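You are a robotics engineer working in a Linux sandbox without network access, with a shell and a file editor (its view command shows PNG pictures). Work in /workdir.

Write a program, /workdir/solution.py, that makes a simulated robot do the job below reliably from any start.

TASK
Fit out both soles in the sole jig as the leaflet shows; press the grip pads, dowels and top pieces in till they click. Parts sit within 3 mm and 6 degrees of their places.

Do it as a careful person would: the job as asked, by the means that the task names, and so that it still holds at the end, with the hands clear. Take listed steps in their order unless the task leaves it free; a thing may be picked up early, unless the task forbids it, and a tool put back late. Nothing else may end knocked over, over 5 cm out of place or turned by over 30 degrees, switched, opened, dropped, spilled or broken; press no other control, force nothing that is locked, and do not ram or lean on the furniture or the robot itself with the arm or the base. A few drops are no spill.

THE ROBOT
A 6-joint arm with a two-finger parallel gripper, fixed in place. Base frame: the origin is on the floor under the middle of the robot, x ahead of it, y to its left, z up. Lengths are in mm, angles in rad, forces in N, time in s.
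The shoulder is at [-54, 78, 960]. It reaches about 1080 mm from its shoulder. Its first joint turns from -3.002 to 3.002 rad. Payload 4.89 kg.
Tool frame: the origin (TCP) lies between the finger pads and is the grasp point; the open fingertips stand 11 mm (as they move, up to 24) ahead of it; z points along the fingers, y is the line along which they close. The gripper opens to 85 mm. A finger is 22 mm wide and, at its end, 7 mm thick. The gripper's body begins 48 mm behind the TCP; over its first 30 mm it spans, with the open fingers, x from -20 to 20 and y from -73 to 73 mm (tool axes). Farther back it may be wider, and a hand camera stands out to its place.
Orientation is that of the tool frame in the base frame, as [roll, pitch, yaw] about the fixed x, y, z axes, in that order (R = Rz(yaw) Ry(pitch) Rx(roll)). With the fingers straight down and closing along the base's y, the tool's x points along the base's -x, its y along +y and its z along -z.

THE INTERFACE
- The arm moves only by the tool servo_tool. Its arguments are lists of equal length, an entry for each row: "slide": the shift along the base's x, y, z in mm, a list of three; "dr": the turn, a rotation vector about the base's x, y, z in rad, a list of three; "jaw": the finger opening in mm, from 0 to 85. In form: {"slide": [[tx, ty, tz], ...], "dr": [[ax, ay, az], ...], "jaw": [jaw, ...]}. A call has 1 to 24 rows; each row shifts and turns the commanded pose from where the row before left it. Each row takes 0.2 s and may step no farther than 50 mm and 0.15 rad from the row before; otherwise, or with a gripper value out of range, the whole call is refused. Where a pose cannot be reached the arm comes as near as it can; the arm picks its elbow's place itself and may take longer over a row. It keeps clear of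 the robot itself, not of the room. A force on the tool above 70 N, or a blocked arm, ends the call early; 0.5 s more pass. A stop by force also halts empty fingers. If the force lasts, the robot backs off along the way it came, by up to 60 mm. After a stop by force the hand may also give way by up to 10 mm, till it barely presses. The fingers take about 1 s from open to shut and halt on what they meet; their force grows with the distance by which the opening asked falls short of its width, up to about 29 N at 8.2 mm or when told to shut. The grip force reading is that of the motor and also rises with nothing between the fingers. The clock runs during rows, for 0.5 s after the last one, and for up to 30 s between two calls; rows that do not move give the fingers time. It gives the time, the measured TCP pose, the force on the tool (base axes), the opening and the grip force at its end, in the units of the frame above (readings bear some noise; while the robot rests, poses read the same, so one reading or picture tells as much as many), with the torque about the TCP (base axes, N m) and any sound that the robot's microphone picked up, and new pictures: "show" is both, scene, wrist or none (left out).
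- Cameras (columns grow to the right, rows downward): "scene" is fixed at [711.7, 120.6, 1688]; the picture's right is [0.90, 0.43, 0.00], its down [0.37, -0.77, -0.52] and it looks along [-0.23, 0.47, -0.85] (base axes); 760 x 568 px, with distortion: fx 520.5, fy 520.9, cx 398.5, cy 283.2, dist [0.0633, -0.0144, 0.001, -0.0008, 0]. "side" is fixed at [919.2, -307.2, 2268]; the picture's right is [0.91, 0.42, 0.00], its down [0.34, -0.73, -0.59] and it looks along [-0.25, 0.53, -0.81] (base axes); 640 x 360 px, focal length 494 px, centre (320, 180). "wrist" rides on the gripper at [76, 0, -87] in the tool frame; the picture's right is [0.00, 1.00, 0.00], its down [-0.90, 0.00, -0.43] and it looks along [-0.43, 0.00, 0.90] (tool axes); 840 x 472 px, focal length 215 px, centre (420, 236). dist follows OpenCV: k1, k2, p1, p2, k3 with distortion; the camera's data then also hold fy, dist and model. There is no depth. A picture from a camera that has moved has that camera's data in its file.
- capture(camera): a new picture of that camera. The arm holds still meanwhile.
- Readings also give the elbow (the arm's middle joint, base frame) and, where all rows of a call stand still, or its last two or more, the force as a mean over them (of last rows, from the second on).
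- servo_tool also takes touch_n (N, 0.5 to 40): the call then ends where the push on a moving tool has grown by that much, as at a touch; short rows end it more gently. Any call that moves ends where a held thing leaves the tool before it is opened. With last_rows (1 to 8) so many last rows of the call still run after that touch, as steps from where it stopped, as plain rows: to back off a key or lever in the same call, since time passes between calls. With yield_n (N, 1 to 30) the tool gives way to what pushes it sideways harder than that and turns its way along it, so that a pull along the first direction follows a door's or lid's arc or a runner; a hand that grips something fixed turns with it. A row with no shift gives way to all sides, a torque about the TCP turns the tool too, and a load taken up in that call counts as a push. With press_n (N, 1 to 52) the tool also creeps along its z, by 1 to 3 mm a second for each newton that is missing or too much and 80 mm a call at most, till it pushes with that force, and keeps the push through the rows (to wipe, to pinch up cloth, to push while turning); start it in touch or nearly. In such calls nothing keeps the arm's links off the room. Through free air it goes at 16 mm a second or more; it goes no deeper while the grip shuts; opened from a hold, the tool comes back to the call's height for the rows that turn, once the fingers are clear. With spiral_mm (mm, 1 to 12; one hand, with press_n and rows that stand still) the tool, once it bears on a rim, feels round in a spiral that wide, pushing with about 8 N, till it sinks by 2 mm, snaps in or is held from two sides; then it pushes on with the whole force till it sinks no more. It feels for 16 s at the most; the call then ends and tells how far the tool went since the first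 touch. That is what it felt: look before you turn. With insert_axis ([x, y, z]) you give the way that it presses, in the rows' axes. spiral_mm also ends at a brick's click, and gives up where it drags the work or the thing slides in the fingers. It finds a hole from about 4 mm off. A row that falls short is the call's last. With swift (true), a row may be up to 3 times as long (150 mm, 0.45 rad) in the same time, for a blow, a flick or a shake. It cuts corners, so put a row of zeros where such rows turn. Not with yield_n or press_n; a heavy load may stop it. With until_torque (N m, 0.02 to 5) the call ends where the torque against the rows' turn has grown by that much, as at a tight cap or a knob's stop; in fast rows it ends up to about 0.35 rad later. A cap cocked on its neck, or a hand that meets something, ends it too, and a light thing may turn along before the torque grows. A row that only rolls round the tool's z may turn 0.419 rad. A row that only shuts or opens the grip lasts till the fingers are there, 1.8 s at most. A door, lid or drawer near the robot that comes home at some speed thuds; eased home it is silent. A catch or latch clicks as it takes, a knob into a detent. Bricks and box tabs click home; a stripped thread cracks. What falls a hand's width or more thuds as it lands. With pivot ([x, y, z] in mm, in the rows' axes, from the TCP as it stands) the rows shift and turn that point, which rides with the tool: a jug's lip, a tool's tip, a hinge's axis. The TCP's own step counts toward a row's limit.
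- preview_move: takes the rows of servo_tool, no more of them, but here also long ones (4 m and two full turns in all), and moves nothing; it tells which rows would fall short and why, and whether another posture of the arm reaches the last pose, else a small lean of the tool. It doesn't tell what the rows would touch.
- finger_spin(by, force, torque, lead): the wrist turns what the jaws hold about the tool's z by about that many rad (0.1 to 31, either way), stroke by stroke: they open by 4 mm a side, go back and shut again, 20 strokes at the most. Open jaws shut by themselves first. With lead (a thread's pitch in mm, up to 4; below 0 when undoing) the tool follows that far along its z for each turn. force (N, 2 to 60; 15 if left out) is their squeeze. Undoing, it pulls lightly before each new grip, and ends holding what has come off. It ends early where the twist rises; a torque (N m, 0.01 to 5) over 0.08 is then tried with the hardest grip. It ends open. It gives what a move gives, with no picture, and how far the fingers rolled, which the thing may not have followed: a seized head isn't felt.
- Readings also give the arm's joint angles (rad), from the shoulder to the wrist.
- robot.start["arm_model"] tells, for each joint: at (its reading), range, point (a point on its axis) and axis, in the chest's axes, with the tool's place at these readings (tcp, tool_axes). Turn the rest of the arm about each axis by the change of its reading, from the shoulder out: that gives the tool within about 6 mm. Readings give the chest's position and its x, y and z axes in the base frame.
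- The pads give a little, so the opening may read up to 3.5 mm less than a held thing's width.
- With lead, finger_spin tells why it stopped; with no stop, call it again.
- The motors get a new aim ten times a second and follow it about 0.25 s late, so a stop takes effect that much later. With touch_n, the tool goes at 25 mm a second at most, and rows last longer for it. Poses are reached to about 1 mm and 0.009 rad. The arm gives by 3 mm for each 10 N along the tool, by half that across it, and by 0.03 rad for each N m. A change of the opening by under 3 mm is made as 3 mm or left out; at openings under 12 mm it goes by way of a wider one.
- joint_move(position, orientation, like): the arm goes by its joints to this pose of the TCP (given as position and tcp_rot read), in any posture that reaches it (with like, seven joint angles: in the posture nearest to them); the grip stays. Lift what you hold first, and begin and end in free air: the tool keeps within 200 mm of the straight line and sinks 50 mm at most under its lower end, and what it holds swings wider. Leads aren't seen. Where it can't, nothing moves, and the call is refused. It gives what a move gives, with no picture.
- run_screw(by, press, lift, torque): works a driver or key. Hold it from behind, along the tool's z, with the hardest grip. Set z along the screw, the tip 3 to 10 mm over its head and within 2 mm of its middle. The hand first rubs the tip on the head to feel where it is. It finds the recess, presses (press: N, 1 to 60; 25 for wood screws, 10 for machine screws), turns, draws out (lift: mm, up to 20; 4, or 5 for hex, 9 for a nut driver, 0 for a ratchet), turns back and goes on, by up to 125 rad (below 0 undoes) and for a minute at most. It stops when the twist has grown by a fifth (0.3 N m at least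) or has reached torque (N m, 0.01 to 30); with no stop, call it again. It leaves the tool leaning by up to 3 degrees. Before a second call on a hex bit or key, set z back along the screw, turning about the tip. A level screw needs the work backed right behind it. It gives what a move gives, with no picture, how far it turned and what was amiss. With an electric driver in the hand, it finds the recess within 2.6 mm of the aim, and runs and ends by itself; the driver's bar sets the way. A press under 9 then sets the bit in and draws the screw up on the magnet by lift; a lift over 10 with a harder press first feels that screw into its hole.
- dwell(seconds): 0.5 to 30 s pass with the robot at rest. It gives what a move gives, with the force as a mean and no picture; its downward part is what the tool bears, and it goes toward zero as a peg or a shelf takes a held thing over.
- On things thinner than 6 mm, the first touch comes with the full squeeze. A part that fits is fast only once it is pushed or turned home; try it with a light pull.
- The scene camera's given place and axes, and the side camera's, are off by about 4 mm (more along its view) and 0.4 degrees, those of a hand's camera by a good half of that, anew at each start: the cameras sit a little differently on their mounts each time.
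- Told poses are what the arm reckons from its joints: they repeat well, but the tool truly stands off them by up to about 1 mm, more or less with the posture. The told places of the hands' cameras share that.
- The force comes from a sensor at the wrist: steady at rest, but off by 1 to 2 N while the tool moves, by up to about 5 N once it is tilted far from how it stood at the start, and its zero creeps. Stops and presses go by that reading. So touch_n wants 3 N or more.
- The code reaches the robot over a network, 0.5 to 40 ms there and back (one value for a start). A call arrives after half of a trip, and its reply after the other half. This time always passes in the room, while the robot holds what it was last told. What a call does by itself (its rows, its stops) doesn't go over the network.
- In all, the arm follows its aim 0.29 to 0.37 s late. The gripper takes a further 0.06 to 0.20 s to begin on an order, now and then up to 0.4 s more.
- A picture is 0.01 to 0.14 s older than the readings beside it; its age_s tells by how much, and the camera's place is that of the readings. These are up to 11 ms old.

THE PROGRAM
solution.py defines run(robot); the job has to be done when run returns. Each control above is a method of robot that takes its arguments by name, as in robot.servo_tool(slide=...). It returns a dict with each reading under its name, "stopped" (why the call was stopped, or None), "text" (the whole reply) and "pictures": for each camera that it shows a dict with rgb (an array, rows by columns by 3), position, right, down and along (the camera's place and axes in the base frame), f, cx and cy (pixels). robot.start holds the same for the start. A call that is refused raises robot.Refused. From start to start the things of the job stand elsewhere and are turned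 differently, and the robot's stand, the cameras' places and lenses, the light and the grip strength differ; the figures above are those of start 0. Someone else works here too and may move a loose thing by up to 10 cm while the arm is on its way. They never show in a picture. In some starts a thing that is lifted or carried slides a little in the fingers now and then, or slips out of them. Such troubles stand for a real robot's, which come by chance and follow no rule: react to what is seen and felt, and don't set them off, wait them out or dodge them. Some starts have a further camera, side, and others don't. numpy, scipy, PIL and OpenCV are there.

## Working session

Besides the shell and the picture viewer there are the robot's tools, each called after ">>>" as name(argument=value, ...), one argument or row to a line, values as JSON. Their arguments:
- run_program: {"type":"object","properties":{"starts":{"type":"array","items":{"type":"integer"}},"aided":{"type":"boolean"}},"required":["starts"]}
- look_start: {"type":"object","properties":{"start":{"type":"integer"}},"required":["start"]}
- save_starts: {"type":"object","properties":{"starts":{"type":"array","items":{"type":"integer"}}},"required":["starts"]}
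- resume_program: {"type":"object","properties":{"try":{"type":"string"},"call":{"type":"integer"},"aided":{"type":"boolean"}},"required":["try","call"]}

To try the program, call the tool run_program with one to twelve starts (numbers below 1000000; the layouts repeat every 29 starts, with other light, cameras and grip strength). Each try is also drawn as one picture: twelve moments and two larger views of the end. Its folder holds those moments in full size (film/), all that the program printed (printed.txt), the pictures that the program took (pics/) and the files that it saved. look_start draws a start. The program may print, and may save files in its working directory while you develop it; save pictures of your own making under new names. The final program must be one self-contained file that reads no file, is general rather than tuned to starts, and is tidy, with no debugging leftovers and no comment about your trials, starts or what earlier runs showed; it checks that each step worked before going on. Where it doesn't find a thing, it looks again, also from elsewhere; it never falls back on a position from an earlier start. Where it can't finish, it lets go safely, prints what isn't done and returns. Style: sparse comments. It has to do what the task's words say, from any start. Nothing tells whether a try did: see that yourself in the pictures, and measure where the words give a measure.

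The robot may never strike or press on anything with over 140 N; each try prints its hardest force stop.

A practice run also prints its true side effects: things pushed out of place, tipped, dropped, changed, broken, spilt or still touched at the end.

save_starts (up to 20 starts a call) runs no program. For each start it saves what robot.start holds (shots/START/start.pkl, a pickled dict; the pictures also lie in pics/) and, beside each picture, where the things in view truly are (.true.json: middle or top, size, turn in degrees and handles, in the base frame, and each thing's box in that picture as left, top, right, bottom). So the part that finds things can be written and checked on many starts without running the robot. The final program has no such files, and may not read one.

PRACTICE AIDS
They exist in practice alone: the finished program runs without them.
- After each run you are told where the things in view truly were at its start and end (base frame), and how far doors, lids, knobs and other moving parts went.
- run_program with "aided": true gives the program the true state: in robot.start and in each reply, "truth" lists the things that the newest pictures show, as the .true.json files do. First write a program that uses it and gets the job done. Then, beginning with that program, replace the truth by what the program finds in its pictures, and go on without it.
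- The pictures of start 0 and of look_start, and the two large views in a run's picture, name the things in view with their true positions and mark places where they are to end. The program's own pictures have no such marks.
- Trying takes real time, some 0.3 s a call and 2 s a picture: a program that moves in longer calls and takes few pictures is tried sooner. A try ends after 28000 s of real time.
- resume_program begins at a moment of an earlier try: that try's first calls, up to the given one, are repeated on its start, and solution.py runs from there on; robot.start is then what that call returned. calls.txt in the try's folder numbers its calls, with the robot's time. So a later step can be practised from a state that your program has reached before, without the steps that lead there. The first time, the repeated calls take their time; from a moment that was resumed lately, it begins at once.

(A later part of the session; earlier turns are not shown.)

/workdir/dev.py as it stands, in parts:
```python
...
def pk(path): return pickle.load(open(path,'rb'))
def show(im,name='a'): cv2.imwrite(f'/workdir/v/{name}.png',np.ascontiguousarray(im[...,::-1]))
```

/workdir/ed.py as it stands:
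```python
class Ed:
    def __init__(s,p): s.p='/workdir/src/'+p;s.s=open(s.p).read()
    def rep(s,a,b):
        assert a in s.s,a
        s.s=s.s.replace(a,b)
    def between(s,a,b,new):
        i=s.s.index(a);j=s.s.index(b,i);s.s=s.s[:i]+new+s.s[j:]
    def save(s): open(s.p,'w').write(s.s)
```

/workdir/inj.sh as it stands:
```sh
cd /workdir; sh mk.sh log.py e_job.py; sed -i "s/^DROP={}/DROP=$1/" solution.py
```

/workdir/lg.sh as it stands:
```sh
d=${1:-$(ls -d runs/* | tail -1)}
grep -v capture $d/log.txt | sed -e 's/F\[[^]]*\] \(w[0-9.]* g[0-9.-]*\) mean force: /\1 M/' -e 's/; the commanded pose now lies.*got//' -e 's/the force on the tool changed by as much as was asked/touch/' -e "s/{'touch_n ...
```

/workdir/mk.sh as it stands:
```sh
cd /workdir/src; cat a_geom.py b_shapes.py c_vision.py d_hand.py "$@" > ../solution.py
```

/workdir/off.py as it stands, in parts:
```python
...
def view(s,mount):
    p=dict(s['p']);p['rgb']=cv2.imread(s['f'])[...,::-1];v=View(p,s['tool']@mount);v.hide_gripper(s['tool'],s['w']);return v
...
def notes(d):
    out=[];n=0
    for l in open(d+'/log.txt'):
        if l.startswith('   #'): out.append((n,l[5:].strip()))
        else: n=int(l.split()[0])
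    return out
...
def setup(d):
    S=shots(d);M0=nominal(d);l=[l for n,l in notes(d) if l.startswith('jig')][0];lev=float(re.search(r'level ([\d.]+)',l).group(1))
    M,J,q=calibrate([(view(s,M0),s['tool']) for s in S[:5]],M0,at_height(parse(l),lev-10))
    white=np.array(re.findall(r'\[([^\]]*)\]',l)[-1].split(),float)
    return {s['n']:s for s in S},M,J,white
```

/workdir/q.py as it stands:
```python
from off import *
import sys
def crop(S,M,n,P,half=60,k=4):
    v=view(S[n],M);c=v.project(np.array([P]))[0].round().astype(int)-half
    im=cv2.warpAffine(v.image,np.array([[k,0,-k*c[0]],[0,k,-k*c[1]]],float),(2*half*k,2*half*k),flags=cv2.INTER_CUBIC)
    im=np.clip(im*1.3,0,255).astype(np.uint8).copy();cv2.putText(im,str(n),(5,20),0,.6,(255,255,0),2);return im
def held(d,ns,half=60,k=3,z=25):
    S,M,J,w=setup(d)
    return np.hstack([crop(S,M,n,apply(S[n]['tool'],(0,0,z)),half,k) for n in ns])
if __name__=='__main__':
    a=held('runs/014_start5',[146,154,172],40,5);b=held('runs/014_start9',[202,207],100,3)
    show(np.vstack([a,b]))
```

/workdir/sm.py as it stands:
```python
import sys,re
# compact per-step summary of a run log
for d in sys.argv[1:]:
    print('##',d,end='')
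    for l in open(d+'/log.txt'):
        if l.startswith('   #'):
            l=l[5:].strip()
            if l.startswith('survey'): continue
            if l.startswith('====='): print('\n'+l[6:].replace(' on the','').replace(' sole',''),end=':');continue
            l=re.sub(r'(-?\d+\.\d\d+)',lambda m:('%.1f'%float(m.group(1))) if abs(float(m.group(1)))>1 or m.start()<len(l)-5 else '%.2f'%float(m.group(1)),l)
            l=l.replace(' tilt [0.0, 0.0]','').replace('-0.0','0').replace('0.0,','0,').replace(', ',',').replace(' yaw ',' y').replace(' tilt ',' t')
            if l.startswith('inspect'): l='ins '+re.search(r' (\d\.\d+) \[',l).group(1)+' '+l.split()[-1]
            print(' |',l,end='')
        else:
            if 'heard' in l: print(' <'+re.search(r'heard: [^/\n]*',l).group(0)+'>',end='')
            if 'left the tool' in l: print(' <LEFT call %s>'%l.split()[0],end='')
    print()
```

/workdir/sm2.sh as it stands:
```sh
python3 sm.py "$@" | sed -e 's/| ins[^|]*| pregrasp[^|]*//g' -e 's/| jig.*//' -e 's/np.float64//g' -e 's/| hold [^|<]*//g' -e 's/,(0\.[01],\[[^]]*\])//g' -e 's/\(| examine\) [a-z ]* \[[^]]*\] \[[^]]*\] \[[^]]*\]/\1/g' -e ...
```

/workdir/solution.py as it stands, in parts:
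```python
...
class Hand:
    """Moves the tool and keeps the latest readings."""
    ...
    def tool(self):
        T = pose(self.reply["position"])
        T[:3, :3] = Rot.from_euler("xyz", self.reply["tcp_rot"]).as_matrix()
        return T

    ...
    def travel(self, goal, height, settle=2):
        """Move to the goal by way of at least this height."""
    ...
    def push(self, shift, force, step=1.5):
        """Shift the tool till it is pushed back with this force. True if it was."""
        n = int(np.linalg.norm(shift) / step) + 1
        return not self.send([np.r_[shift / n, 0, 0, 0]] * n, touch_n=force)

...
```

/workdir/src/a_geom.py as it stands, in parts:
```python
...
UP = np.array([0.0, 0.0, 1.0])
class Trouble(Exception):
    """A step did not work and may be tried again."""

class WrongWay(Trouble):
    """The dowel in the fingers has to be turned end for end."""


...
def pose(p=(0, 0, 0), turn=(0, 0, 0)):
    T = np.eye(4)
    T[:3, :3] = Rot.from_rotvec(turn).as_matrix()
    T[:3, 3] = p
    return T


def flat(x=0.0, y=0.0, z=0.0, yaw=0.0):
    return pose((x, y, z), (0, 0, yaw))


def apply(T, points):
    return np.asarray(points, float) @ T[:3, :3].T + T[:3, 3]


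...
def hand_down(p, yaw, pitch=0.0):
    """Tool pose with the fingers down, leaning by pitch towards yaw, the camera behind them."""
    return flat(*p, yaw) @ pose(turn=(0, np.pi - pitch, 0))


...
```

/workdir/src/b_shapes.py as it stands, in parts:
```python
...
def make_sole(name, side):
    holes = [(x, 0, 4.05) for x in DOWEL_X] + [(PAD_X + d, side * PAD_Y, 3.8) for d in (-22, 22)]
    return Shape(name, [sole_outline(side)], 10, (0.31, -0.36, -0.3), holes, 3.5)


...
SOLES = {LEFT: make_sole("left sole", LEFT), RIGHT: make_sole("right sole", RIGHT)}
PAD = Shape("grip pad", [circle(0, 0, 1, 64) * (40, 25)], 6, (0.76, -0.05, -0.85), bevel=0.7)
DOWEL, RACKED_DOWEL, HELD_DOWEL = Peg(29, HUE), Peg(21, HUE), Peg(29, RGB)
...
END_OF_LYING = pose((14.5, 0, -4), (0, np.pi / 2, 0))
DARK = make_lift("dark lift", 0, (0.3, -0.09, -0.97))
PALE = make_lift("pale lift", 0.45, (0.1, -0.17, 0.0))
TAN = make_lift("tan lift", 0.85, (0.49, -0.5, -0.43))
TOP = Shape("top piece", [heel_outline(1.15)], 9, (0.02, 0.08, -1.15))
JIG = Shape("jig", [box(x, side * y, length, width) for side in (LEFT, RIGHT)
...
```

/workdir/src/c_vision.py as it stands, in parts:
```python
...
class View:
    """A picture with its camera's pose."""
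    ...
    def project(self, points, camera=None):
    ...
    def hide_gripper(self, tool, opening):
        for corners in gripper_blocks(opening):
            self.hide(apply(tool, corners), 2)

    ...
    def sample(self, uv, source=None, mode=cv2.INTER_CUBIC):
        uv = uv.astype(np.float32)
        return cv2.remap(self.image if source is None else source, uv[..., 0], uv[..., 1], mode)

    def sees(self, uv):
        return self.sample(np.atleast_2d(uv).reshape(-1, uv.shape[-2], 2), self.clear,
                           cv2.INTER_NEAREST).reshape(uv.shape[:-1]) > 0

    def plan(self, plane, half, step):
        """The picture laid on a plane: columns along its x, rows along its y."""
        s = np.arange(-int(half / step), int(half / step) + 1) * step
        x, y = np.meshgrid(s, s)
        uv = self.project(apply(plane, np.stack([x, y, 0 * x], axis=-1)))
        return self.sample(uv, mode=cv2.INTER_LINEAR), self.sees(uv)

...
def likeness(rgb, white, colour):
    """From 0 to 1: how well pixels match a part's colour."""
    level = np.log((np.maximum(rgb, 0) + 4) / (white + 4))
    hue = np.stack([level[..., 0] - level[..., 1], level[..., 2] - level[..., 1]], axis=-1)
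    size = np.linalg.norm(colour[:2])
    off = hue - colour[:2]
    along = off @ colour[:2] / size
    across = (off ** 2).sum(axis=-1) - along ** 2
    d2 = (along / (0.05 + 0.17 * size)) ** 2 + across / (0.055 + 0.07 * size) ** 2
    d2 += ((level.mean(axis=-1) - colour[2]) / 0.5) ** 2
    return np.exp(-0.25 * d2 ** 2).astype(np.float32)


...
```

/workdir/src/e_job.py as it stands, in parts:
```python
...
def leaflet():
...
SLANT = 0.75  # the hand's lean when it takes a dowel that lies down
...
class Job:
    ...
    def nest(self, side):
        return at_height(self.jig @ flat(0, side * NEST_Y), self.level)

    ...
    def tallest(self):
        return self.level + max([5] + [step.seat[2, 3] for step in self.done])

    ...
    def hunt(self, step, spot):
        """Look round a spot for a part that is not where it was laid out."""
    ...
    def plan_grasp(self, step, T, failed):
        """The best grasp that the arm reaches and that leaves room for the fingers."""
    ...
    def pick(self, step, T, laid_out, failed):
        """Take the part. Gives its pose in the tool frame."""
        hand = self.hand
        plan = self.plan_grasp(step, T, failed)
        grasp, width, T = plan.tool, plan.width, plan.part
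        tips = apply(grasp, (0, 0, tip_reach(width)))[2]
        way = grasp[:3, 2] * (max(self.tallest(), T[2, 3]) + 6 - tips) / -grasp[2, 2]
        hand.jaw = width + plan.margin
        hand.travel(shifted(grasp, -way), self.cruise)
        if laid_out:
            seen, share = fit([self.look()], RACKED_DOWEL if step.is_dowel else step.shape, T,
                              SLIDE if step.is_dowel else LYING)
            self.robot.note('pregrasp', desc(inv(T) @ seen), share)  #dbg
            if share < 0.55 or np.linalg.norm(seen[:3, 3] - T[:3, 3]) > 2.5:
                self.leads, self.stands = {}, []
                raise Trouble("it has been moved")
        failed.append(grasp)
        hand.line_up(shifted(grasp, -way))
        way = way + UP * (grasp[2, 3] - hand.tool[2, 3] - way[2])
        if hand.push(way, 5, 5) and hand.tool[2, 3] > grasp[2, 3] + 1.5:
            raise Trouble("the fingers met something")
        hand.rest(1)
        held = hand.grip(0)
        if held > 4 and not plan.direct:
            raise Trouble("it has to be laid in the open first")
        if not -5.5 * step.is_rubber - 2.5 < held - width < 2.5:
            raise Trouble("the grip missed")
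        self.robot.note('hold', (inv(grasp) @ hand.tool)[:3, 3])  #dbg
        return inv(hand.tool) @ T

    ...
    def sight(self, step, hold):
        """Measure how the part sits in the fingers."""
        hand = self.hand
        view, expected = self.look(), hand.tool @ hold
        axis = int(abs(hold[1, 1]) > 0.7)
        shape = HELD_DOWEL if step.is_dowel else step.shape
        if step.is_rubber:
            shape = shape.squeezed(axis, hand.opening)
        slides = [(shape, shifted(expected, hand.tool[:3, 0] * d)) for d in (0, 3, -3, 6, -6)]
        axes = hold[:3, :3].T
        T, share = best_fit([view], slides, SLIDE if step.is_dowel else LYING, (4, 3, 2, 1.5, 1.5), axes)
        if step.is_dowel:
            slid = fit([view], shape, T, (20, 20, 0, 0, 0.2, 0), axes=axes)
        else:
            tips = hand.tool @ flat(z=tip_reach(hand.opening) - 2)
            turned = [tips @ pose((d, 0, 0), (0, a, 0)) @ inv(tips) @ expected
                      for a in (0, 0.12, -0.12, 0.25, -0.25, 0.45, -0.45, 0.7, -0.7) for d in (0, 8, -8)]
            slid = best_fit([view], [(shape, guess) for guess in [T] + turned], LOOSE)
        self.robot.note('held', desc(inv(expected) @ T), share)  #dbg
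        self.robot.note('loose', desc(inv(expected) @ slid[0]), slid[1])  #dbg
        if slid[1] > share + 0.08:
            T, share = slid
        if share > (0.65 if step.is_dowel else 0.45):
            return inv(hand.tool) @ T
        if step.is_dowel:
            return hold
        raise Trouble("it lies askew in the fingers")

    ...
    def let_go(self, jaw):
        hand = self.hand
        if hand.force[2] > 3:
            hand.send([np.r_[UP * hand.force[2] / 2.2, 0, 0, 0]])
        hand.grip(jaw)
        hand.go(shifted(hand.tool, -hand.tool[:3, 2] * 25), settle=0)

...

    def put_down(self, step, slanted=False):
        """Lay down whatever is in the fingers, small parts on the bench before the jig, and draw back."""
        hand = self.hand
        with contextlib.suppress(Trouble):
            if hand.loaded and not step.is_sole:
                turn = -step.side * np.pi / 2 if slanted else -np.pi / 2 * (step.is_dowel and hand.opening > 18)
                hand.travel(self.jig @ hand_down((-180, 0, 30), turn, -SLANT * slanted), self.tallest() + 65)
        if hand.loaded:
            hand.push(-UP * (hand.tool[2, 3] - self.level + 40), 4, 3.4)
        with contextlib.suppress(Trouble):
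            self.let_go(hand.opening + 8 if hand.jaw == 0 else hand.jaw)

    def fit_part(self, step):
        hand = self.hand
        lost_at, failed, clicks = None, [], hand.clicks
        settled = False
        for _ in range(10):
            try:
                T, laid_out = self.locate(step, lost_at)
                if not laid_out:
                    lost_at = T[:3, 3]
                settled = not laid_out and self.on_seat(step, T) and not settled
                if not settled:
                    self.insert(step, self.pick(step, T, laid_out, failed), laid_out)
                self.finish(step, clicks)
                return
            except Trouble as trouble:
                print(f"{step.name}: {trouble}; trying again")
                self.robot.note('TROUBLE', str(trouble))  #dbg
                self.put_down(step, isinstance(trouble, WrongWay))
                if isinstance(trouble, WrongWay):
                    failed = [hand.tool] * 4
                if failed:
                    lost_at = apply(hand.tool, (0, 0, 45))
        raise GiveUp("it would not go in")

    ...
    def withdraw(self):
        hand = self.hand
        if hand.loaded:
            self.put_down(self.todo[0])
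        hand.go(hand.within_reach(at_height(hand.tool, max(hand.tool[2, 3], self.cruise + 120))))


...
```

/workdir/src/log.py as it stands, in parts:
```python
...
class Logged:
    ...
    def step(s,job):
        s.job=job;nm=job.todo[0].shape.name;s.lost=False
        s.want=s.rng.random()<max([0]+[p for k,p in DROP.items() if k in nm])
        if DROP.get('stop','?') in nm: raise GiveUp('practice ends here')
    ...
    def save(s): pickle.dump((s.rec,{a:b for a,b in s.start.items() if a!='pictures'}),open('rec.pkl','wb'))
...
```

>>> run_program(
  starts=[13,14,16],
  aided=true,
)

```text
start 13: the program ran to its end; ended at 555 s after 391 calls; force stops 0; side effects: none; picture: runs/022_start13/film.png
truly, at the start (base frame, mm): left sole middle [225.0, 901.0, 767.0], turned 47.0 degrees; dark heel lift middle [588.0, 411.0, 763.0], turned 45.0 degrees; pale heel lift middle [465.0, 419.0, 763.0], turned 45.0 degrees; tan heel lift middle [647.0, 469.0, 763.0], turned 45.0 degrees; right sole middle [139.0, 982.0, 767.0], turned 47.0 degrees; dark heel lift middle [582.0, 534.0, 763.0], turned 45.0 degrees; pale heel lift middle [653.0, 346.0, 763.0], turned 45.0 degrees; tan heel lift middle [530.0, 353.0, 763.0], turned 45.0 degrees; heel dowel middle [685.0, 404.0, 763.0], turned -45.0 degrees; heel dowel middle [712.0, 430.0, 763.0], turned -45.0 degrees; rubber top piece middle [595.0, 288.0, 764.0], turned 45.0 degrees; grip pad middle [664.0, 571.0, 760.0], turned -45.0 degrees; heel dowel middle [711.0, 376.0, 763.0], turned -45.0 degrees; heel dowel middle [738.0, 403.0, 763.0], turned -45.0 degrees; rubber top piece middle [524.0, 477.0, 764.0], turned 45.0 degrees; grip pad middle [749.0, 485.0, 760.0], turned -45.0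 degrees
truly, at the end (base frame, mm): left sole middle [361.0, 744.0, 767.0], turned 45.0 degrees; dark heel lift middle [388.0, 587.0, 775.0], turned 45.0 degrees; pale heel lift middle [298.0, 679.0, 781.0], turned 46.0 degrees; tan heel lift middle [388.0, 587.0, 787.0], turned 45.0 degrees; right sole middle [454.0, 651.0, 767.0], turned 45.0 degrees; dark heel lift middle [298.0, 678.0, 775.0], turned 45.0 degrees; pale heel lift middle [389.0, 587.0, 781.0], turned 44.0 degrees; tan heel lift middle [299.0, 678.0, 787.0], turned 45.0 degrees; rubber top piece middle [298.0, 679.0, 795.0], turned 46.0 degrees; grip pad middle [399.0, 784.0, 772.0], turned 46.0 degrees; rubber top piece middle [389.0, 588.0, 795.0], turned 45.0 degrees; grip pad middle [494.0, 689.0, 772.0], turned 45.0 degrees; heel parts board middle [620.0, 438.0, 750.0], turned -46.0 degrees; leaflet middle [653.0, 897.0, 873.0], turned -53.0 degrees
grip pad on the right sole: a move was stopped; trying again
grip pad on the right sole: the grip missed; trying again
dark lift on the right sole: a move was stopped; trying again
pale lift on the right sole: a move was stopped; trying again

start 14: the program ran to its end; ended at 620 s after 440 calls; force stops 0; side effects: none; picture: runs/022_start14/film.png
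truly, at the start (base frame, mm): left sole middle [234.0, 850.0, 767.0], turned 60.0 degrees; dark heel lift middle [623.0, 418.0, 763.0], turned 46.0 degrees; pale heel lift middle [500.0, 422.0, 763.0], turned 46.0 degrees; tan heel lift middle [680.0, 477.0, 763.0], turned 46.0 degrees; right sole middle [132.0, 910.0, 767.0], turned 60.0 degrees; dark heel lift middle [613.0, 541.0, 763.0], turned 46.0 degrees; pale heel lift middle [690.0, 355.0, 763.0], turned 46.0 degrees; tan heel lift middle [567.0, 359.0, 763.0], turned 46.0 degrees; heel dowel middle [720.0, 413.0, 763.0], turned -44.0 degrees; heel dowel middle [746.0, 441.0, 763.0], turned -44.0 degrees; rubber top piece middle [633.0, 295.0, 764.0], turned 46.0 degrees; grip pad middle [694.0, 580.0, 760.0], turned -44.0 degrees; heel dowel middle [747.0, 387.0, 763.0], turned -44.0 degrees; heel dowel middle [773.0, 415.0, 763.0], turned -44.0 degrees; rubber top piece middle [557.0, 481.0, 764.0], turned 46.0 degrees; grip pad middle [781.0, 497.0, 760.0], turned -44.0 degrees
truly, at the end (base frame, mm): left sole middle [396.0, 709.0, 767.0], turned 45.0 degrees; dark heel lift middle [424.0, 553.0, 775.0], turned 45.0 degrees; pale heel lift middle [332.0, 645.0, 781.0], turned 47.0 degrees; tan heel lift middle [425.0, 553.0, 787.0], turned 44.0 degrees; right sole middle [489.0, 616.0, 767.0], turned 45.0 degrees; dark heel lift middle [332.0, 646.0, 775.0], turned 45.0 degrees; pale heel lift middle [425.0, 553.0, 781.0], turned 45.0 degrees; tan heel lift middle [333.0, 645.0, 787.0], turned 47.0 degrees; heel dowel middle [434.0, 562.0, 779.0], turned -40.0 degrees; rubber top piece middle [332.0, 645.0, 795.0], turned 45.0 degrees; grip pad middle [529.0, 655.0, 772.0], turned 45.0 degrees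; heel dowel middle [416.0, 544.0, 779.0], turned -43.0 degrees; rubber top piece middle [393.0, 631.0, 766.0], turned 59.0 degrees; grip pad middle [435.0, 749.0, 772.0], turned 45.0 degrees; sole rest middle [182.0, 878.0, 751.0], turned -30.0 degrees; card tube middle [33.0, 1094.0, 820.0], turned -45.0 degrees
grip pad on the right sole: a move was stopped; trying again
grip pad on the right sole: it has to be laid in the open first; trying again
pale lift on the left sole: a move was stopped; trying again
pale lift on the right sole: a move was stopped; trying again
tan lift on the right sole: a move was stopped; trying again
top piece on the left sole: a move was stopped; trying again
Stopped: it was not found. Not done: top piece on the right sole

start 16: the program ran to its end; ended at 382 s after 272 calls; force stops 0; side effects: none; picture: runs/022_start16/film.png
truly, at the start (base frame, mm): left sole middle [194.0, 781.0, 767.0], turned 64.0 degrees; dark heel lift middle [573.0, 341.0, 763.0], turned 50.0 degrees; pale heel lift middle [450.0, 337.0, 763.0], turned 50.0 degrees; tan heel lift middle [625.0, 405.0, 763.0], turned 50.0 degrees; right sole middle [88.0, 833.0, 767.0], turned 64.0 degrees; dark heel lift middle [554.0, 463.0, 763.0], turned 50.0 degrees; pale heel lift middle [644.0, 283.0, 763.0], turned 50.0 degrees; tan heel lift middle [521.0, 278.0, 763.0], turned 50.0 degrees; heel dowel middle [669.0, 344.0, 763.0], turned -40.0 degrees; heel dowel middle [693.0, 373.0, 763.0], turned -40.0 degrees; rubber top piece middle [592.0, 220.0, 764.0], turned 50.0 degrees; grip pad middle [632.0, 508.0, 760.0], turned -40.0 degrees; heel dowel middle [698.0, 319.0, 763.0], turned -40.0 degrees; heel dowel middle [723.0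, 349.0, 763.0], turned -40.0 degrees; rubber top piece middle [502.0, 400.0, 764.0], turned 50.0 degrees; grip pad middle [725.0, 431.0, 760.0], turned -40.0 degrees
truly, at the end (base frame, mm): left sole middle [361.0, 673.0, 767.0], turned 45.0 degrees; dark heel lift middle [274.0, 498.0, 768.0], turned 45.0 degrees; pale heel lift middle [449.0, 337.0, 763.0], turned 51.0 degrees; tan heel lift middle [625.0, 405.0, 763.0], turned 51.0 degrees; right sole middle [393.0, 488.0, 776.0], turned -43.0 degrees; dark heel lift middle [299.0, 608.0, 775.0], turned 45.0 degrees; pale heel lift middle [644.0, 283.0, 763.0], turned 51.0 degrees; tan heel lift middle [520.0, 278.0, 763.0], turned 51.0 degrees; heel dowel middle [307.0, 617.0, 779.0], turned -37.0 degrees; heel dowel middle [318.0, 559.0, 790.0], turned -126.0 degrees; rubber top piece middle [591.0, 220.0, 764.0], turned 51.0 degrees; grip pad middle [433.0, 450.0, 780.0], turned -42.0 degrees; heel dowel middle [289.0, 599.0, 779.0], turned -38.0 degrees; heel dowel middle [337.0, 544.0, 790.0], turned -128.0 degrees; rubber top piece middle [502.0, 400.0, 764.0], turned 51.0 degrees; grip pad middle [399.0, 713.0, 772.0], turned 46.0 degrees
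grip pad on the right sole: a move was stopped; trying again
dark lift on the left sole: a move was stopped; trying again
dark lift on the right sole: a move was stopped; trying again
Stopped: it was not found. Not done: dark lift on the right sole; pale lift on the left sole; pale lift on the right sole; tan lift on the left sole; tan lift on the right sole; top piece on the left sole; top piece on the right sole
```

```bash
cd /workdir; sh sm2.sh runs/022_start13 | grep '!!' | cut -c1-900;  sh sm2.sh runs/022_start14 | grep -e 'top piece' -e '^grip pad right' | cut -c1-1200; sh sm2.sh runs/022_start16 | grep '^dark' | cut -c1-1500
```

```text
grip pad right: | INJECT 9 15 | !! a move was stopped | check 0 [0,0,0] y0 0 | hunt [(0.7,[62,-168]),(0.2,[78,74])] | examine y9.7 t[-2.8,15.4] 1 in jig [ 66.7 -169.1 -9.5] TRUE [66,-170,-16] t15 | plan ((2.2),'[7,-0.5,17.2] y-180',50,7,True) <LEFT call 106> | !! the grip missed | check 0 [0,0,0] y0 0 | hunt [(0.8,[54,-191]),(0.2,[74,90])] | examine y34.1 t[-6.7,6.3] 1 in jig [ 55.2 -191.3 -9.4] TRUE [55,-192,-16] t9 | plan ((1),'[7,-0.1,16.1] y180',50,16,True) | held [1.1,0.6,0] y-0.8 0.91 | loose [0.8,1,1.1] y0.7 t[1.3,3.8] 1 | err [-0.1,-0.4,8.5] | err [0.1,-0.3,3.2] <heard: snap > | err [0.5,-0.2,0.8] | check 0.8 [0.1,-0.3,0.5] y-0.2 1
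dark lift right: <LEFT call 241> | !! a move was stopped | check 0 [0.3,0,-5.7] y0 0.65 | hunt [(0.8,[-68,-293])] | examine y31.8 t[-9.6,9.3] 0.9 in jig [ -68.9 -291.4 -1.9 ] TRUE [-69,-292,-6] t13 | plan ((1.1),'[0,0,12.6] y90',63,16,True) | held [0.7,0.6,0] y0.4 0.93 | loose [0.7,0.3,-0.5] y0.1 t[0.5,-0.1] 0.95 | err [0,0.2,25.2] | err [0.1,0.1,0.1] | check 0.7 [0,0.1,-0.4] y0.1 0.85
pale lift right: | INJECT 10 12 | !! a move was stopped | check 0 [-0.3,-0.2,-3.9] y0 0.89 | hunt [(0.5,[-104,-135])] | examine y45.8 t[11.7,-11.8] 1 in jig [-101.8 -137.1 -8] TRUE [-101,-136,-12] t16 | plan ((1.1),'[0,0,12.6] y90',63,16,True) | held [0.3,0.1,0] y0 0.94 | loose [0.4,-0.2,-0.5] y-0.2 t[0.2,0.8] 0.96 | err [-0.1,-0.3,19.2] | err [0,0,0.8] | check 0.8 [-0.1,-0.5,0.2] y0.1 0.91
grip pad right: | INJECT 9 15 | !! a move was stopped | check 0 [0,0,0] y0 0 | hunt [(0.5,[71,-133]),(0.2,[49,69])] | examine y24 t[15.6,-11.1] 0.8 in jig [ 74.1 -135.2 -6] TRUE [74,-133,-12] t21 | plan ((4.5),'[-0.2,0.3,8.6] y100',79,6,False) | !! it has to be laid in the open first | check 0 [-0.7,1.7,3.7] y7.5 0.09 | hunt [(0.8,[-180,1]),(0.2,[56,65])] | examine y125 t[-2.4,-2] 1 in jig [-179.4 0.9 -10.7] TRUE [-179,2,-16] t0 | plan ((0.6),'[0,0,16] y180',50,16,True) | held [0.7,0.1,0] y0.3 0.87 | loose [0,0,1.2] y0.7 0.96 | err [-0.2,-0.4,9] | err [-0.1,-0.1,2.8] <heard: snap > | err [0.4,-0.2,-0.6] | check 0.8 [0,-0.3,0.4] y-0.6 0.98
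top piece left: | INJECT 6 10 | !! a move was stopped | check 0 [0.2,0.5,-7.7] y2.5 0.91 | hunt [(0.2,[-37,9]),(0.2,[-79,-23]),(0.2,[51,203])] | ins 0.8 1 | plan ((1),'[0,0,10.6] y90',62,16,True) | pregrasp [0.2,0.2,0] y0.1 0.99 | held [0.6,-0.9,0] y0.3 0.88 | loose [0.8,-0.8,-0.2] y0 t[0.5,0.7] 0.89 | err [0,-0.1,7.5] | err [0.6,-0.2,0.6] <heard: snap > | err [0.1,-0.1,-0.9] | check 0.8 [0,0.6,-0.6] y0.1 0.98
top piece right: | hunt [(0.2,[3,-115]),(0.2,[46,-119]),(0.2,[-66,-107])] | examine y-137.3 t[13.7,-13.6] 0.3 in jig [ 24.5 -128.7 14] | hunt [(0.2,[78,138])] | hunt [(0.2,[-28,109]),(0.2,[13,117]),(0.2,[-72,107]),(0.2,[53,112]),(0.2,[76,446])] | examine y20.5 t[-36.9,1.9] 0.4 in jig [-1.8 86 -5.8] | hunt [(0.2,[64,-121]),(0.2,[80,1]),(0.2,[214,-172])] | hunt [(0.5,[-58,14]),(0.2,[216,136])] | examine y148.8 t[8.6,8.2] 0.3 in jig [-55.2 2 33.5] TRUE [-57,13,4] t33 | hunt [(0.2,[43,124]),(0.2,[156,411])]
dark lift left: | INJECT 8 10 | !! a move was stopped | check 0 [-0.2,-0.1,-5.7] y0.1 0.63 | hunt [(0.7,[-147,20])] | examine y116.5 t[-11.4,-11.7] 0.9 in jig [-148 20.2 -9.2] TRUE [-148,20,-12] t16 | plan ((1.1),'[9.8,0,16] y180 t[-11.4,0]',56,16,True) | held [0,0.5,0] y-0.2 t[0,0.1] 0.87 | loose [0.2,0.4,-0.4] y0 t[0,-0.8] 0.91 | err [0.5,-0.2,24.8] | err [0.1,-0.2,0.2] | check 0.8 [0.5,-0.4,-0.5] y0.1 0.77
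dark lift right: | INJECT 7 9 | !! a move was stopped | check 0 [-1.3,-0.9,-1.9] y0.5 0.21 | hunt [(0.1,[-91,64])] | hunt [(0.1,[64,-172])] | hunt [(0.1,[-97,69])] | hunt [(0.1,[-74,59])] | hunt [(0.1,[204,-172])] | hunt [(0.1,[-86,67])] | hunt [(0.1,[183,434])]
```

View /workdir/runs/022_start16/film.png

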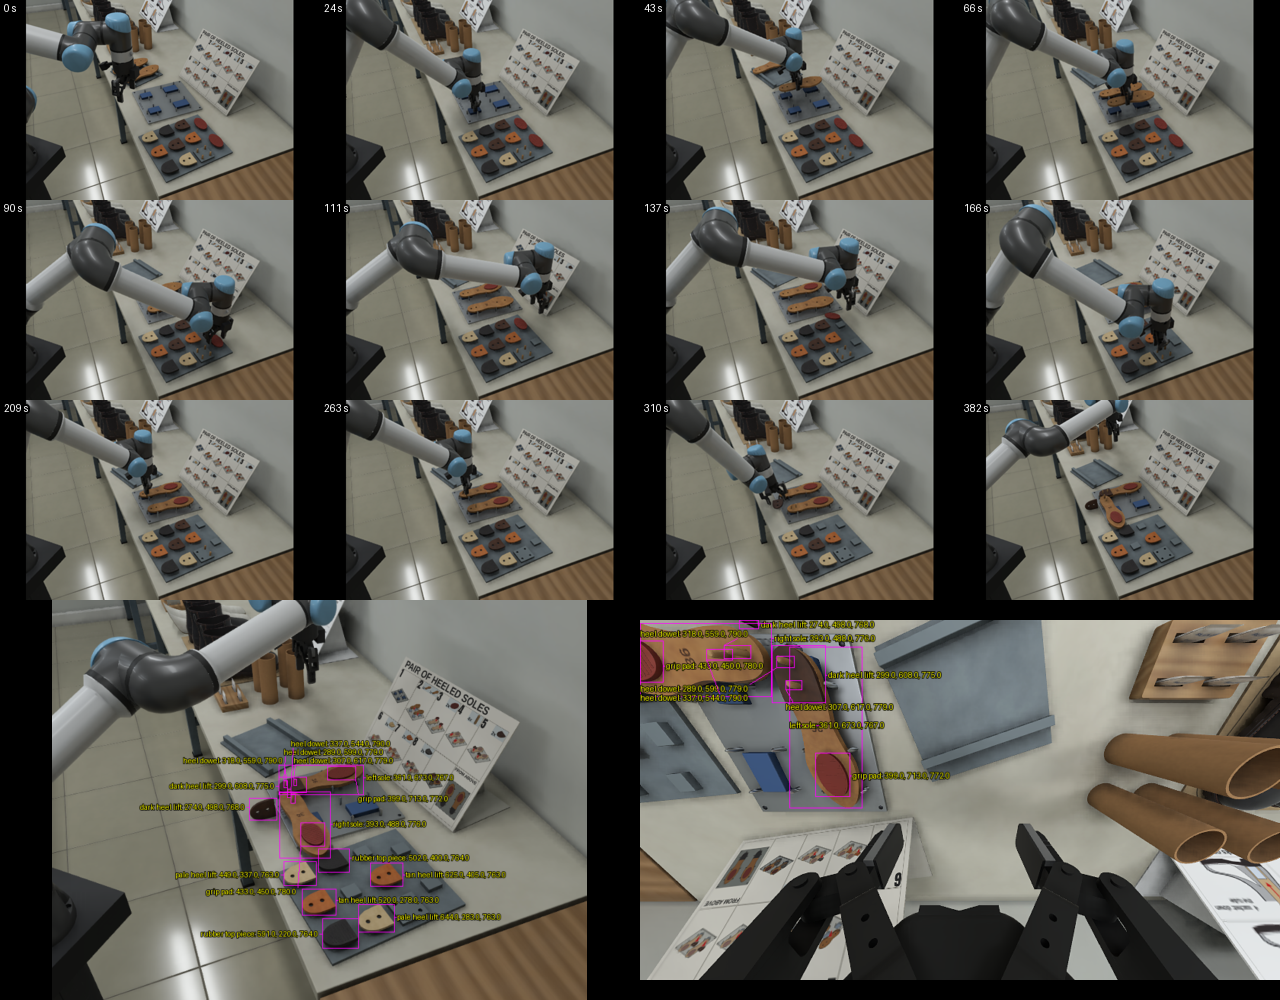

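```bash
cd /workdir; sh lg.sh runs/022_start16 | grep -A14 'INJECT 7 9' | cut -c1-170;  sh lg.sh runs/022_start14 | grep -A12 'INJECT 6 10' | cut -c1-170; grep -n -B3 'TRUE \[-57' runs/022_start14/log.txt | cut -c1-200
```

```text
   # INJECT 7 9
244 t340.7 10r [-183.4, 175.1, 42.0] j68.8  -> [392.7, 521.6, 822.5] w68.3 g0.0 M[-0.22, -0.35, -0.03]
245 t343.0 3r [0, 0, 0] j0.0  -> [394.5, 520.6, 827.0] w14.5 g34.5 M[0.74, -2.26, 4.52]
   # TROUBLE a move was stopped
246 t345.2 8r [-114.2, -20.7, -34.6] j0.0  -> [279.7, 501.7, 803.4] w6.0 g33.3 M[-3.97, -5.55, 37.68]
247 t346.3 21r [0.0, 0.0, -71.0] j0.0 T4} -> [279.1, 501.3, 802.1] F[0.0, 0.0, 0.0] w6.0 g32.5 stopped in row 3: touch
248 t347.5 2r [0.0, 0.0, 0.0] j14.0  -> [278.5, 500.4, 802.3] w13.9 g0.1 M[-0.44, 0.16, 0.04]
249 t348.4 1r [0.4, -0.2, 25.0] j14.0  -> [278.7, 500.2, 827.5] F[0.5, -0.6, -0.1] w13.9 g0.2 
250 t350.4 7r [163.5, 69.6, 22.9] j14.0  -> [442.7, 570.2, 849.9] w13.9 g0.1 M[-0.21, -0.11, -0.13]
   # check 0.02 [-1.34, -0.91, -1.86] yaw 0.53 tilt [0.0, 0.0] 0.21
252 t353.1 10r [-174.6, -80.6, 110.5] j85.0  -> [268.0, 489.9, 960.4] w85.2 g0.0 M[-1.07, -0.64, -0.09]
   # hunt [(0.13, [-91.0, 64.0]), (0.13, [-56.0, 142.0]), (0.11, [-54.0, -150.0]), (0.08, [-49.0, 78.0]), (0.07, [-418.0, -47.0]), (0.07, [-171.0, 2.0])]
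254 t355.9 10r [334.8, -106.9, -0.0] j85.0  -> [602.4, 382.1, 960.2] w85.2 g0.2 M[-0.09, -0.47, -0.17]
   # survey dark lift [(0.12, [603.0, 574.0]), (0.11, [798.0, 379.0])]
   # survey pale lift [(0.81, [643.0, 284.0]), (0.81, [450.0, 336.0])]
   # INJECT 6 10
376 t530.0 9r [-223.5, 162.6, 42.0] j62.4  -> [335.4, 647.0, 823.6] F[0.6, -0.7, 0.1] w62.4 g0.0 
377 t532.0 3r [0, 0, 0] j0.0  -> [335.5, 647.0, 823.6] w0.0 g21.0 M[0.47, -0.42, -0.27]
   # TROUBLE a move was stopped
378 t533.2 2r [0.0, 0.0, 0.0] j8.0  -> [335.5, 647.0, 823.6] w8.0 g0.1 M[0.48, -0.38, -0.26]
379 t534.0 1r [0.0, -0.0, 25.0] j8.0  -> [335.6, 647.4, 849.1] F[0.1, -0.2, -0.4] w8.0 g0.0 
380 t535.4 4r [54.0, 52.7, 1.0] j8.0  -> [389.2, 699.6, 849.7] w8.0 g0.1 M[0.57, 0.11, 0.03]
   # sole [-0.45, 0.35, 0.0] yaw -0.07 tilt [0.0, 0.0] 0.68
   # check -0.01 [0.17, 0.48, -7.74] yaw 2.55 tilt [0.0, 0.0] 0.91
382 t537.5 7r [-60.2, -59.8, 110.4] j85.0  -> [329.5, 639.5, 960.8] w85.2 g0.1 M[-0.04, -0.77, -0.64]
   # hunt [(0.18, [-37.0, 9.0]), (0.17, [-79.0, -23.0]), (0.16, [51.0, 203.0]), (0.15, [50.0, -78.0]), (0.14, [-108.0, 23.0]), (0.13, [-307.0, 7.0])]
384 t541.5 16r [361.0, -289.6, -110.7] j70.0  -> [689.7, 350.6, 849.9] w70.4 g0.0 M[0.77, 0.25, -0.76]
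   # inspect top piece 0.78 [633.12, 294.97, 769.1] yaw 46.25 tilt [0.0, 0.0] 1.0
648-435 capture {'camera': 'wrist'}
649-436 t614.5 4r [63.3, -63.7, 0.0] j85.0  -> [450.3, 623.5, 864.2] F[-0.1, 0.0, -0.1] w85.2 g0.0 mean force: [0.76, -0.44, -0.09]
650-437 capture {'camera': 'wrist'}
651:   # examine top piece [0.23, 0.23, 0.28] [395.63 624.53 804.71] [402.39, 624.72, 795.64] yaw 148.81 tilt [8.57, 8.21] 0.34 in jig [-55.21   1.97  33.54] TRUE [-57.0, 13.0, 4.0] tilt 33
```

```bash
cd /workdir; python3 - <<'E'
from q import *
S,M,J,w=setup('runs/022_start14');P=apply(J,(-57,13,4))
print(w,[n for n in S if n>378])
ims=[crop(S,M,n,P,75,2) for n in (383,433,435,437)]
lk=[]
for n in (383,433,435,437):
    v=view(S[n],M);L=likeness(v.image,w,TOP.colour);c=v.project(np.array([P]))[0].round().astype(int)-75
    lk.append(cv2.warpAffine((L*255).astype(np.uint8),np.array([[2,0,-2*c[0]],[0,2,-2*c[1]]],float),(300,300))[...,None].repeat(3,2))
show(np.vstack([np.hstack(ims),np.hstack(lk)]))
E
```

```text
[176.68 177.5  167.09] [381, 383, 385, 387, 393, 403, 405, 407, 409, 411, 413, 415, 417, 419, 421, 423, 425, 427, 429, 431, 433, 435, 437, 439]
```

View /workdir/v/a.png

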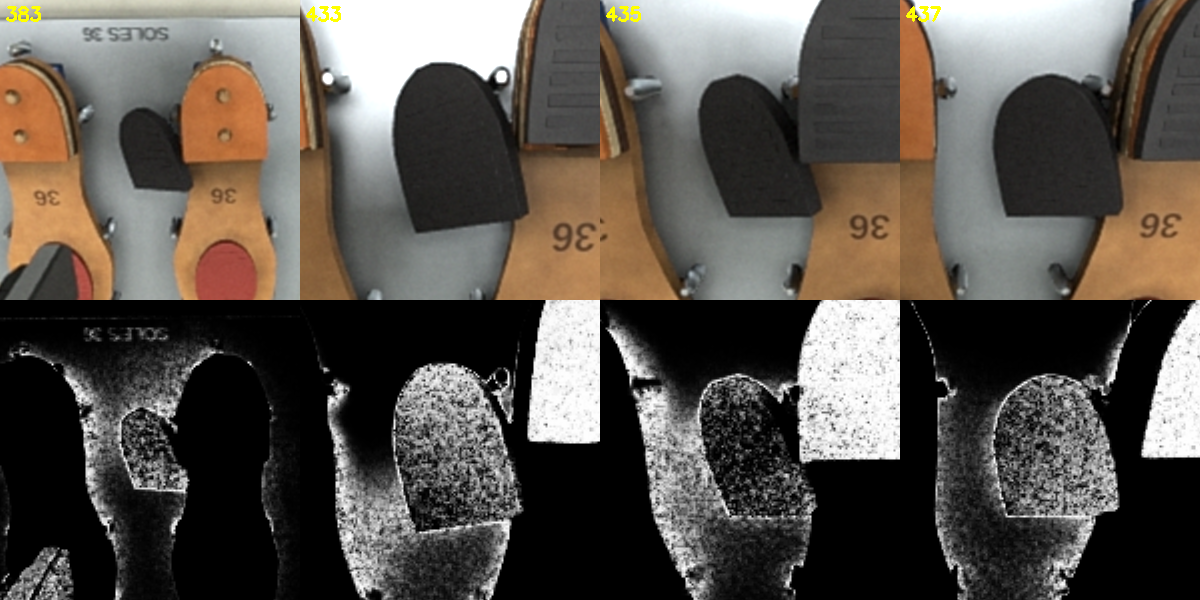

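```bash
cd /workdir; cat > cs.py <<'E'
from q import *
import collections
D=collections.defaultdict(list)
SH={s.name:s for s in (PAD,DARK,PALE,TAN,TOP,SOLES[1],SOLES[-1])}
def col(v,w,shape,T):
    P=apply(T,np.c_[shape.outlines[0]*.75,np.zeros(len(shape.outlines[0]))]);uv=v.project(P);ok=v.sees(uv)
    if ok.sum()<5: return
    rgb=v.sample(uv[ok][None],mode=cv2.INTER_LINEAR)[0];l=np.log((rgb+4)/(w+4));h=np.c_[l[:,0]-l[:,1],l[:,2]-l[:,1],l.mean(1)]
    return np.r_[np.median(h,0),1.48*np.median(abs(h-np.median(h,0)),0)[:2].mean()]
for d in sys.argv[1:]:
    S,M,J,w=setup(d)
    for n,l in notes(d):
        k=l.split()[0]
        if k in('inspect','examine') and n in S:
            nm=[x for x in SH if l.startswith(k+' '+x)]
            m=re.search(r'\[([-\d.]+), ([-\d.]+), ([-\d.]+)\] yaw ([-\d.]+) tilt \[([-\d.]+), ([-\d.]+)\] ([\d.]+)',l)
            if not nm or float(m.group(7))<.75: continue
            x,y,z,a,tx,ty,_=map(float,m.groups());T=pose((x,y,z),np.radians([-ty,tx,0]))@flat(yaw=np.radians(a))
            c=col(view(S[n],M),w,SH[nm[0]],T)
            if c is not None: D[nm[0].replace('left ','').replace('right ',''),k].append(c)
np.set_printoptions(precision=2,suppress=True,linewidth=200)
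for k in sorted(D):
    a=np.array(D[k]);print(*k,len(a),'min',a.min(0),'med',np.median(a,0),'max',a.max(0))
E
python3 cs.py runs/014_start{5,6,7,8,9,10} runs/013_start2 runs/021_start1{5,6} runs/022* 2>&1 || python3 cs.py runs/014_* runs/013_start2 runs/021_start15 runs/021_start16 runs/022*
```

```text
Traceback (most recent call last):
  File "/workdir/cs.py", line 11, in <module>
    S,M,J,w=setup(d)
            ~~~~~^^^
  File "/workdir/off.py", line 39, in setup
    S=shots(d);M0=nominal(d);l=[l for n,l in notes(d) if l.startswith('jig')][0];lev=float(re.search(r'level ([\d.]+)',l).group(1))
  File "/workdir/off.py", line 7, in shots
    rec,start=pk(d+'/rec.pkl')[:2];files=sorted(glob.glob(d+'/pics/*_wrist.png'),key=lambda f:int(f.split('/')[-1].split('_')[0]))
              ~~^^^^^^^^^^^^^^
  File "/workdir/dev.py", line 44, in pk
    def pk(path): return pickle.load(open(path,'rb'))
                                     ~~~~^^^^^^^^^^^
FileNotFoundError: [Errno 2] No such file or directory: 'runs/013_start2/rec.pkl'Traceback (most recent call last):
  File "/workdir/cs.py", line 11, in <module>
    S,M,J,w=setup(d)
            ~~~~~^^^
  File "/workdir/off.py", line 39, in setup
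    S=shots(d);M0=nominal(d);l=[l for n,l in notes(d) if l.startswith('jig')][0];lev=float(re.search(r'level ([\d.]+)',l).group(1))
  File "/workdir/off.py", line 7, in shots
    rec,start=pk(d+'/rec.pkl')[:2];files=sorted(glob.glob(d+'/pics/*_wrist.png'),key=lambda f:int(f.split('/')[-1].split('_')[0]))
              ~~^^^^^^^^^^^^^^
  File "/workdir/dev.py", line 44, in pk
    def pk(path): return pickle.load(open(path,'rb'))
                                     ~~~~^^^^^^^^^^^
FileNotFoundError: [Errno 2] No such file or directory: 'runs/013_start2/rec.pkl'
```

```bash
cd /workdir; python3 cs.py runs/014_* runs/021_start15 runs/021_start16 runs/022*
```

```text
dark lift examine 8 min [ 0.22 -0.13 -1.22  0.01] med [ 0.25 -0.08 -1.15  0.01] max [ 0.28 -0.04 -0.99  0.02]
dark lift inspect 20 min [ 0.21 -0.07 -1.15  0.02] med [ 0.22 -0.06 -1.03  0.02] max [ 0.24 -0.04 -0.85  0.03]
grip pad examine 5 min [ 0.67 -0.08 -1.24  0.02] med [ 0.69 -0.05 -0.94  0.02] max [ 0.74 -0.04 -0.87  0.02]
grip pad inspect 22 min [ 0.64 -0.09 -1.22  0.02] med [ 0.66 -0.04 -0.87  0.03] max [ 0.76 -0.02 -0.77  0.04]
pale lift examine 7 min [ 0.1  -0.22 -0.36  0.  ] med [ 0.11 -0.21 -0.28  0.01] max [ 0.12 -0.18 -0.24  0.01]
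pale lift inspect 18 min [ 0.1  -0.22 -0.38  0.01] med [ 0.11 -0.2  -0.22  0.01] max [ 0.11 -0.18 -0.06  0.02]
sole examine 3 min [ 0.31 -0.38 -0.6   0.01] med [ 0.31 -0.38 -0.59  0.03] max [ 0.32 -0.35 -0.44  0.03]
sole inspect 23 min [ 0.29 -0.39 -0.65  0.02] med [ 0.3  -0.37 -0.53  0.04] max [ 0.31 -0.35 -0.43  0.05]
tan lift examine 10 min [ 0.48 -0.45 -0.71  0.01] med [ 0.49 -0.45 -0.52  0.01] max [ 0.49 -0.43 -0.46  0.02]
tan lift inspect 18 min [ 0.45 -0.49 -0.78  0.02] med [ 0.48 -0.44 -0.64  0.03] max [ 0.51 -0.39 -0.42  0.04]
top piece examine 1 min [ 0.02  0.04 -1.42  0.01] med [ 0.02  0.04 -1.42  0.01] max [ 0.02  0.04 -1.42  0.01]
top piece inspect 16 min [-0.01  0.04 -1.42  0.01] med [ 0.01  0.05 -1.27  0.01] max [ 0.02  0.08 -1.01  0.03]
```

```bash
cd /workdir; python3 - <<'E'
from ed import Ed
e=Ed('b_shapes.py')
e.rep('(0.31, -0.36, -0.3), holes','(0.3, -0.37, -0.45), holes')
e.rep('(0.76, -0.05, -0.85)','(0.71, -0.05, -0.95)')
e.rep('(0.3, -0.09, -0.97)','(0.26, -0.07, -1.1)')
e.rep('(0.1, -0.17, 0.0)','(0.11, -0.19, -0.15)')
e.rep('(0.49, -0.5, -0.43)','(0.48, -0.46, -0.55)')
e.rep('(0.02, 0.08, -1.15)','(0.02, 0.05, -1.4)')
e.save()
e=Ed('c_vision.py')
e.rep('''    d2 = (along / (0.05 + 0.17 * size)) ** 2 + across / (0.055 + 0.07 * size) ** 2
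''','''    grain = (2.5 / (np.maximum(rgb, 0).mean(axis=-1) + 4)) ** 2
    d2 = along ** 2 / ((0.05 + 0.17 * size) ** 2 + grain) + across / ((0.055 + 0.07 * size) ** 2 + grain)
''')
e.save()
e=Ed('a_geom.py')
e.rep('''class WrongWay(Trouble):
''','''class Awkward(Trouble):
    """The part in the fingers has to be laid in the open and taken anew."""


class WrongWay(Awkward):
''')
e.save()
e=Ed('e_job.py')
e.rep('''        if held > 4 and not plan.direct:
            raise Trouble("it has to be laid in the open first")
        if not -5.5 * step.is_rubber - 2.5 < held - width < 2.5:
            raise Trouble("the grip missed")
''','''        if not plan.direct and step.grips[0][2] - 8 < held < width + 3 and hand.loaded:
            raise Awkward("it has to be laid in the open first")
        if not -5.5 * step.is_rubber - 2.5 < held - width < 2.5:
            raise Trouble("the grip missed")
''')
e.rep('raise Trouble("it lies askew in the fingers")','raise Awkward("it lies askew in the fingers")')
e.between('''    def put_down(self''','''    def fit_part''','''    def carry_aside(self, step, slanted):
        """Bring the held part over the bench before the jig."""
        hand = self.hand
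        turn = -step.side * np.pi / 2 if slanted else -np.pi / 2 * (step.is_dowel and hand.opening > 18)
        if not step.is_sole:
            hand.travel(self.jig @ hand_down((-180, 0, 65), turn, -SLANT * slanted), self.tallest() + 65)

    def put_down(self):
        """Lower whatever is in the fingers till it rests, let go and draw back."""
        hand = self.hand
        if hand.loaded:
            hand.push(-UP * (hand.tool[2, 3] - self.level + 20), 4, 3.4)
        self.let_go(hand.opening + 8 if hand.jaw == 0 else hand.jaw)

''')
e.rep('''                self.put_down(step, isinstance(trouble, WrongWay))
''','''                with contextlib.suppress(Trouble):
                    if isinstance(trouble, Awkward):
                        self.carry_aside(step, isinstance(trouble, WrongWay))
                with contextlib.suppress(Trouble):
                    self.put_down()
''')
e.rep('self.put_down(self.todo[0])','self.put_down()')
e.save()
E
cat t1.py | head -20; cat > fk.py <<'E'
import sys,os;os.system('sh mk.sh log.py e_job.py')
from q import *
import solution as so
class R:
    def note(s,*a): print('  #',*[np.round(x,2) if isinstance(x,(float,np.ndarray)) else x for x in a])
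def fake(d,ndone,start=None):
    S,M,J,w=setup(d);j=so.Job.__new__(so.Job);j.robot=R();j.mount=M;j.jig=J;j.level=J[2,3]+10;j.white=w
    st=so.leaflet();j.done,j.todo=st[:ndone],st[ndone:];j.soles={s:j.nest(s) for s in (1,-1)};j.leads={};j.stands=[]
    i=int(d.split('start')[-1]);r=R();r.start=pk(d+'/rec.pkl')[1];j.hand=so.Hand(r)
    def feed(ns):
        it=iter(ns)
        def ld(*a,**k):
            s=S[next(it)];p=dict(s['p']);p['rgb']=cv2.imread(s['f'])[...,::-1];v=so.View(p,s['tool']@M);v.hide_gripper(s['tool'],s['w']);return v
        j.look_down=ld
    return j,feed,S
E
python3 - <<'E'
from fk import *
j,feed,S=fake('runs/022_start14',14)
feed([383,433,435,437]*3);T=j.hunt(j.todo[0],apply(j.jig,(-90,60,0)))
j,feed,S=fake('runs/022_start14',15)
feed([431,433,435,437]*3);T=j.hunt(j.todo[0],apply(j.jig,(80,0,0)))
print(j.plan_grasp(j.todo[0],T,[])[:1])
E
```

```text
import time
exec(''.join(open(f'src/{n}.py').read() for n in['a_geom','b_shapes','c_vision']))
from dev import load,pk,show
import json
np.set_printoptions(precision=2,suppress=True,linewidth=200)
if __name__=='__main__':
  for i in range(29):
    s=load(i);o=[]
    for c in['scene','side','wrist']:
        t=time.time();sc,T=spot_jig(View(s['pictures'][c]));o.append(f'{sc:.2f} {T[:2,3].round()} {np.degrees(yaw_of(T)):.0f}')
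    print(i,*o,round(time.time()-t,1),sep=' | ')
  # hunt [(0.54, [-53.0, 12.0]), (0.19, [-12.0, 18.0]), (0.15, [49.0, 203.0]), (0.15, [48.0, -78.0]), (0.14, [-95.0, 12.0]), (0.13, [-306.0, 7.0])]
  # examine top piece [0.71, 0.42, 0.71] [393.2  631.29 767.95] [394.92, 629.57, 769.54] yaw 58.83 tilt [26.1, -17.73] 0.83 in jig [-57.07  10.69   7.44]
  # hunt [(0.78, [-58.0, 14.0]), (0.16, [214.0, 138.0]), (0.16, [-17.0, 23.0]), (0.15, [213.0, -150.0]), (0.15, [-92.0, 86.0]), (0.09, [289.0, -85.0])]
  # examine top piece [0.69, 0.48, 0.72] [393.22 631.18 769.33] [394.94, 629.64, 769.53] yaw 58.87 tilt [26.15, -17.47] 0.84 in jig [-57.    10.72   7.43]
  # plan (np.float64(1.6), '[0.0, 1.78, 11.55] yaw 90.00 tilt [-0.0, -5.72]', 62, 16, True)
(np.float64(1.6035757908919481),)
```

```bash
cd /workdir; sh inj.sh "{'lift':.4,'pad':.7,'top':.8,'sole':.5,'span':(0.1,1.1)}"; python3 -c "import solution"
```

```text
(no output)
```

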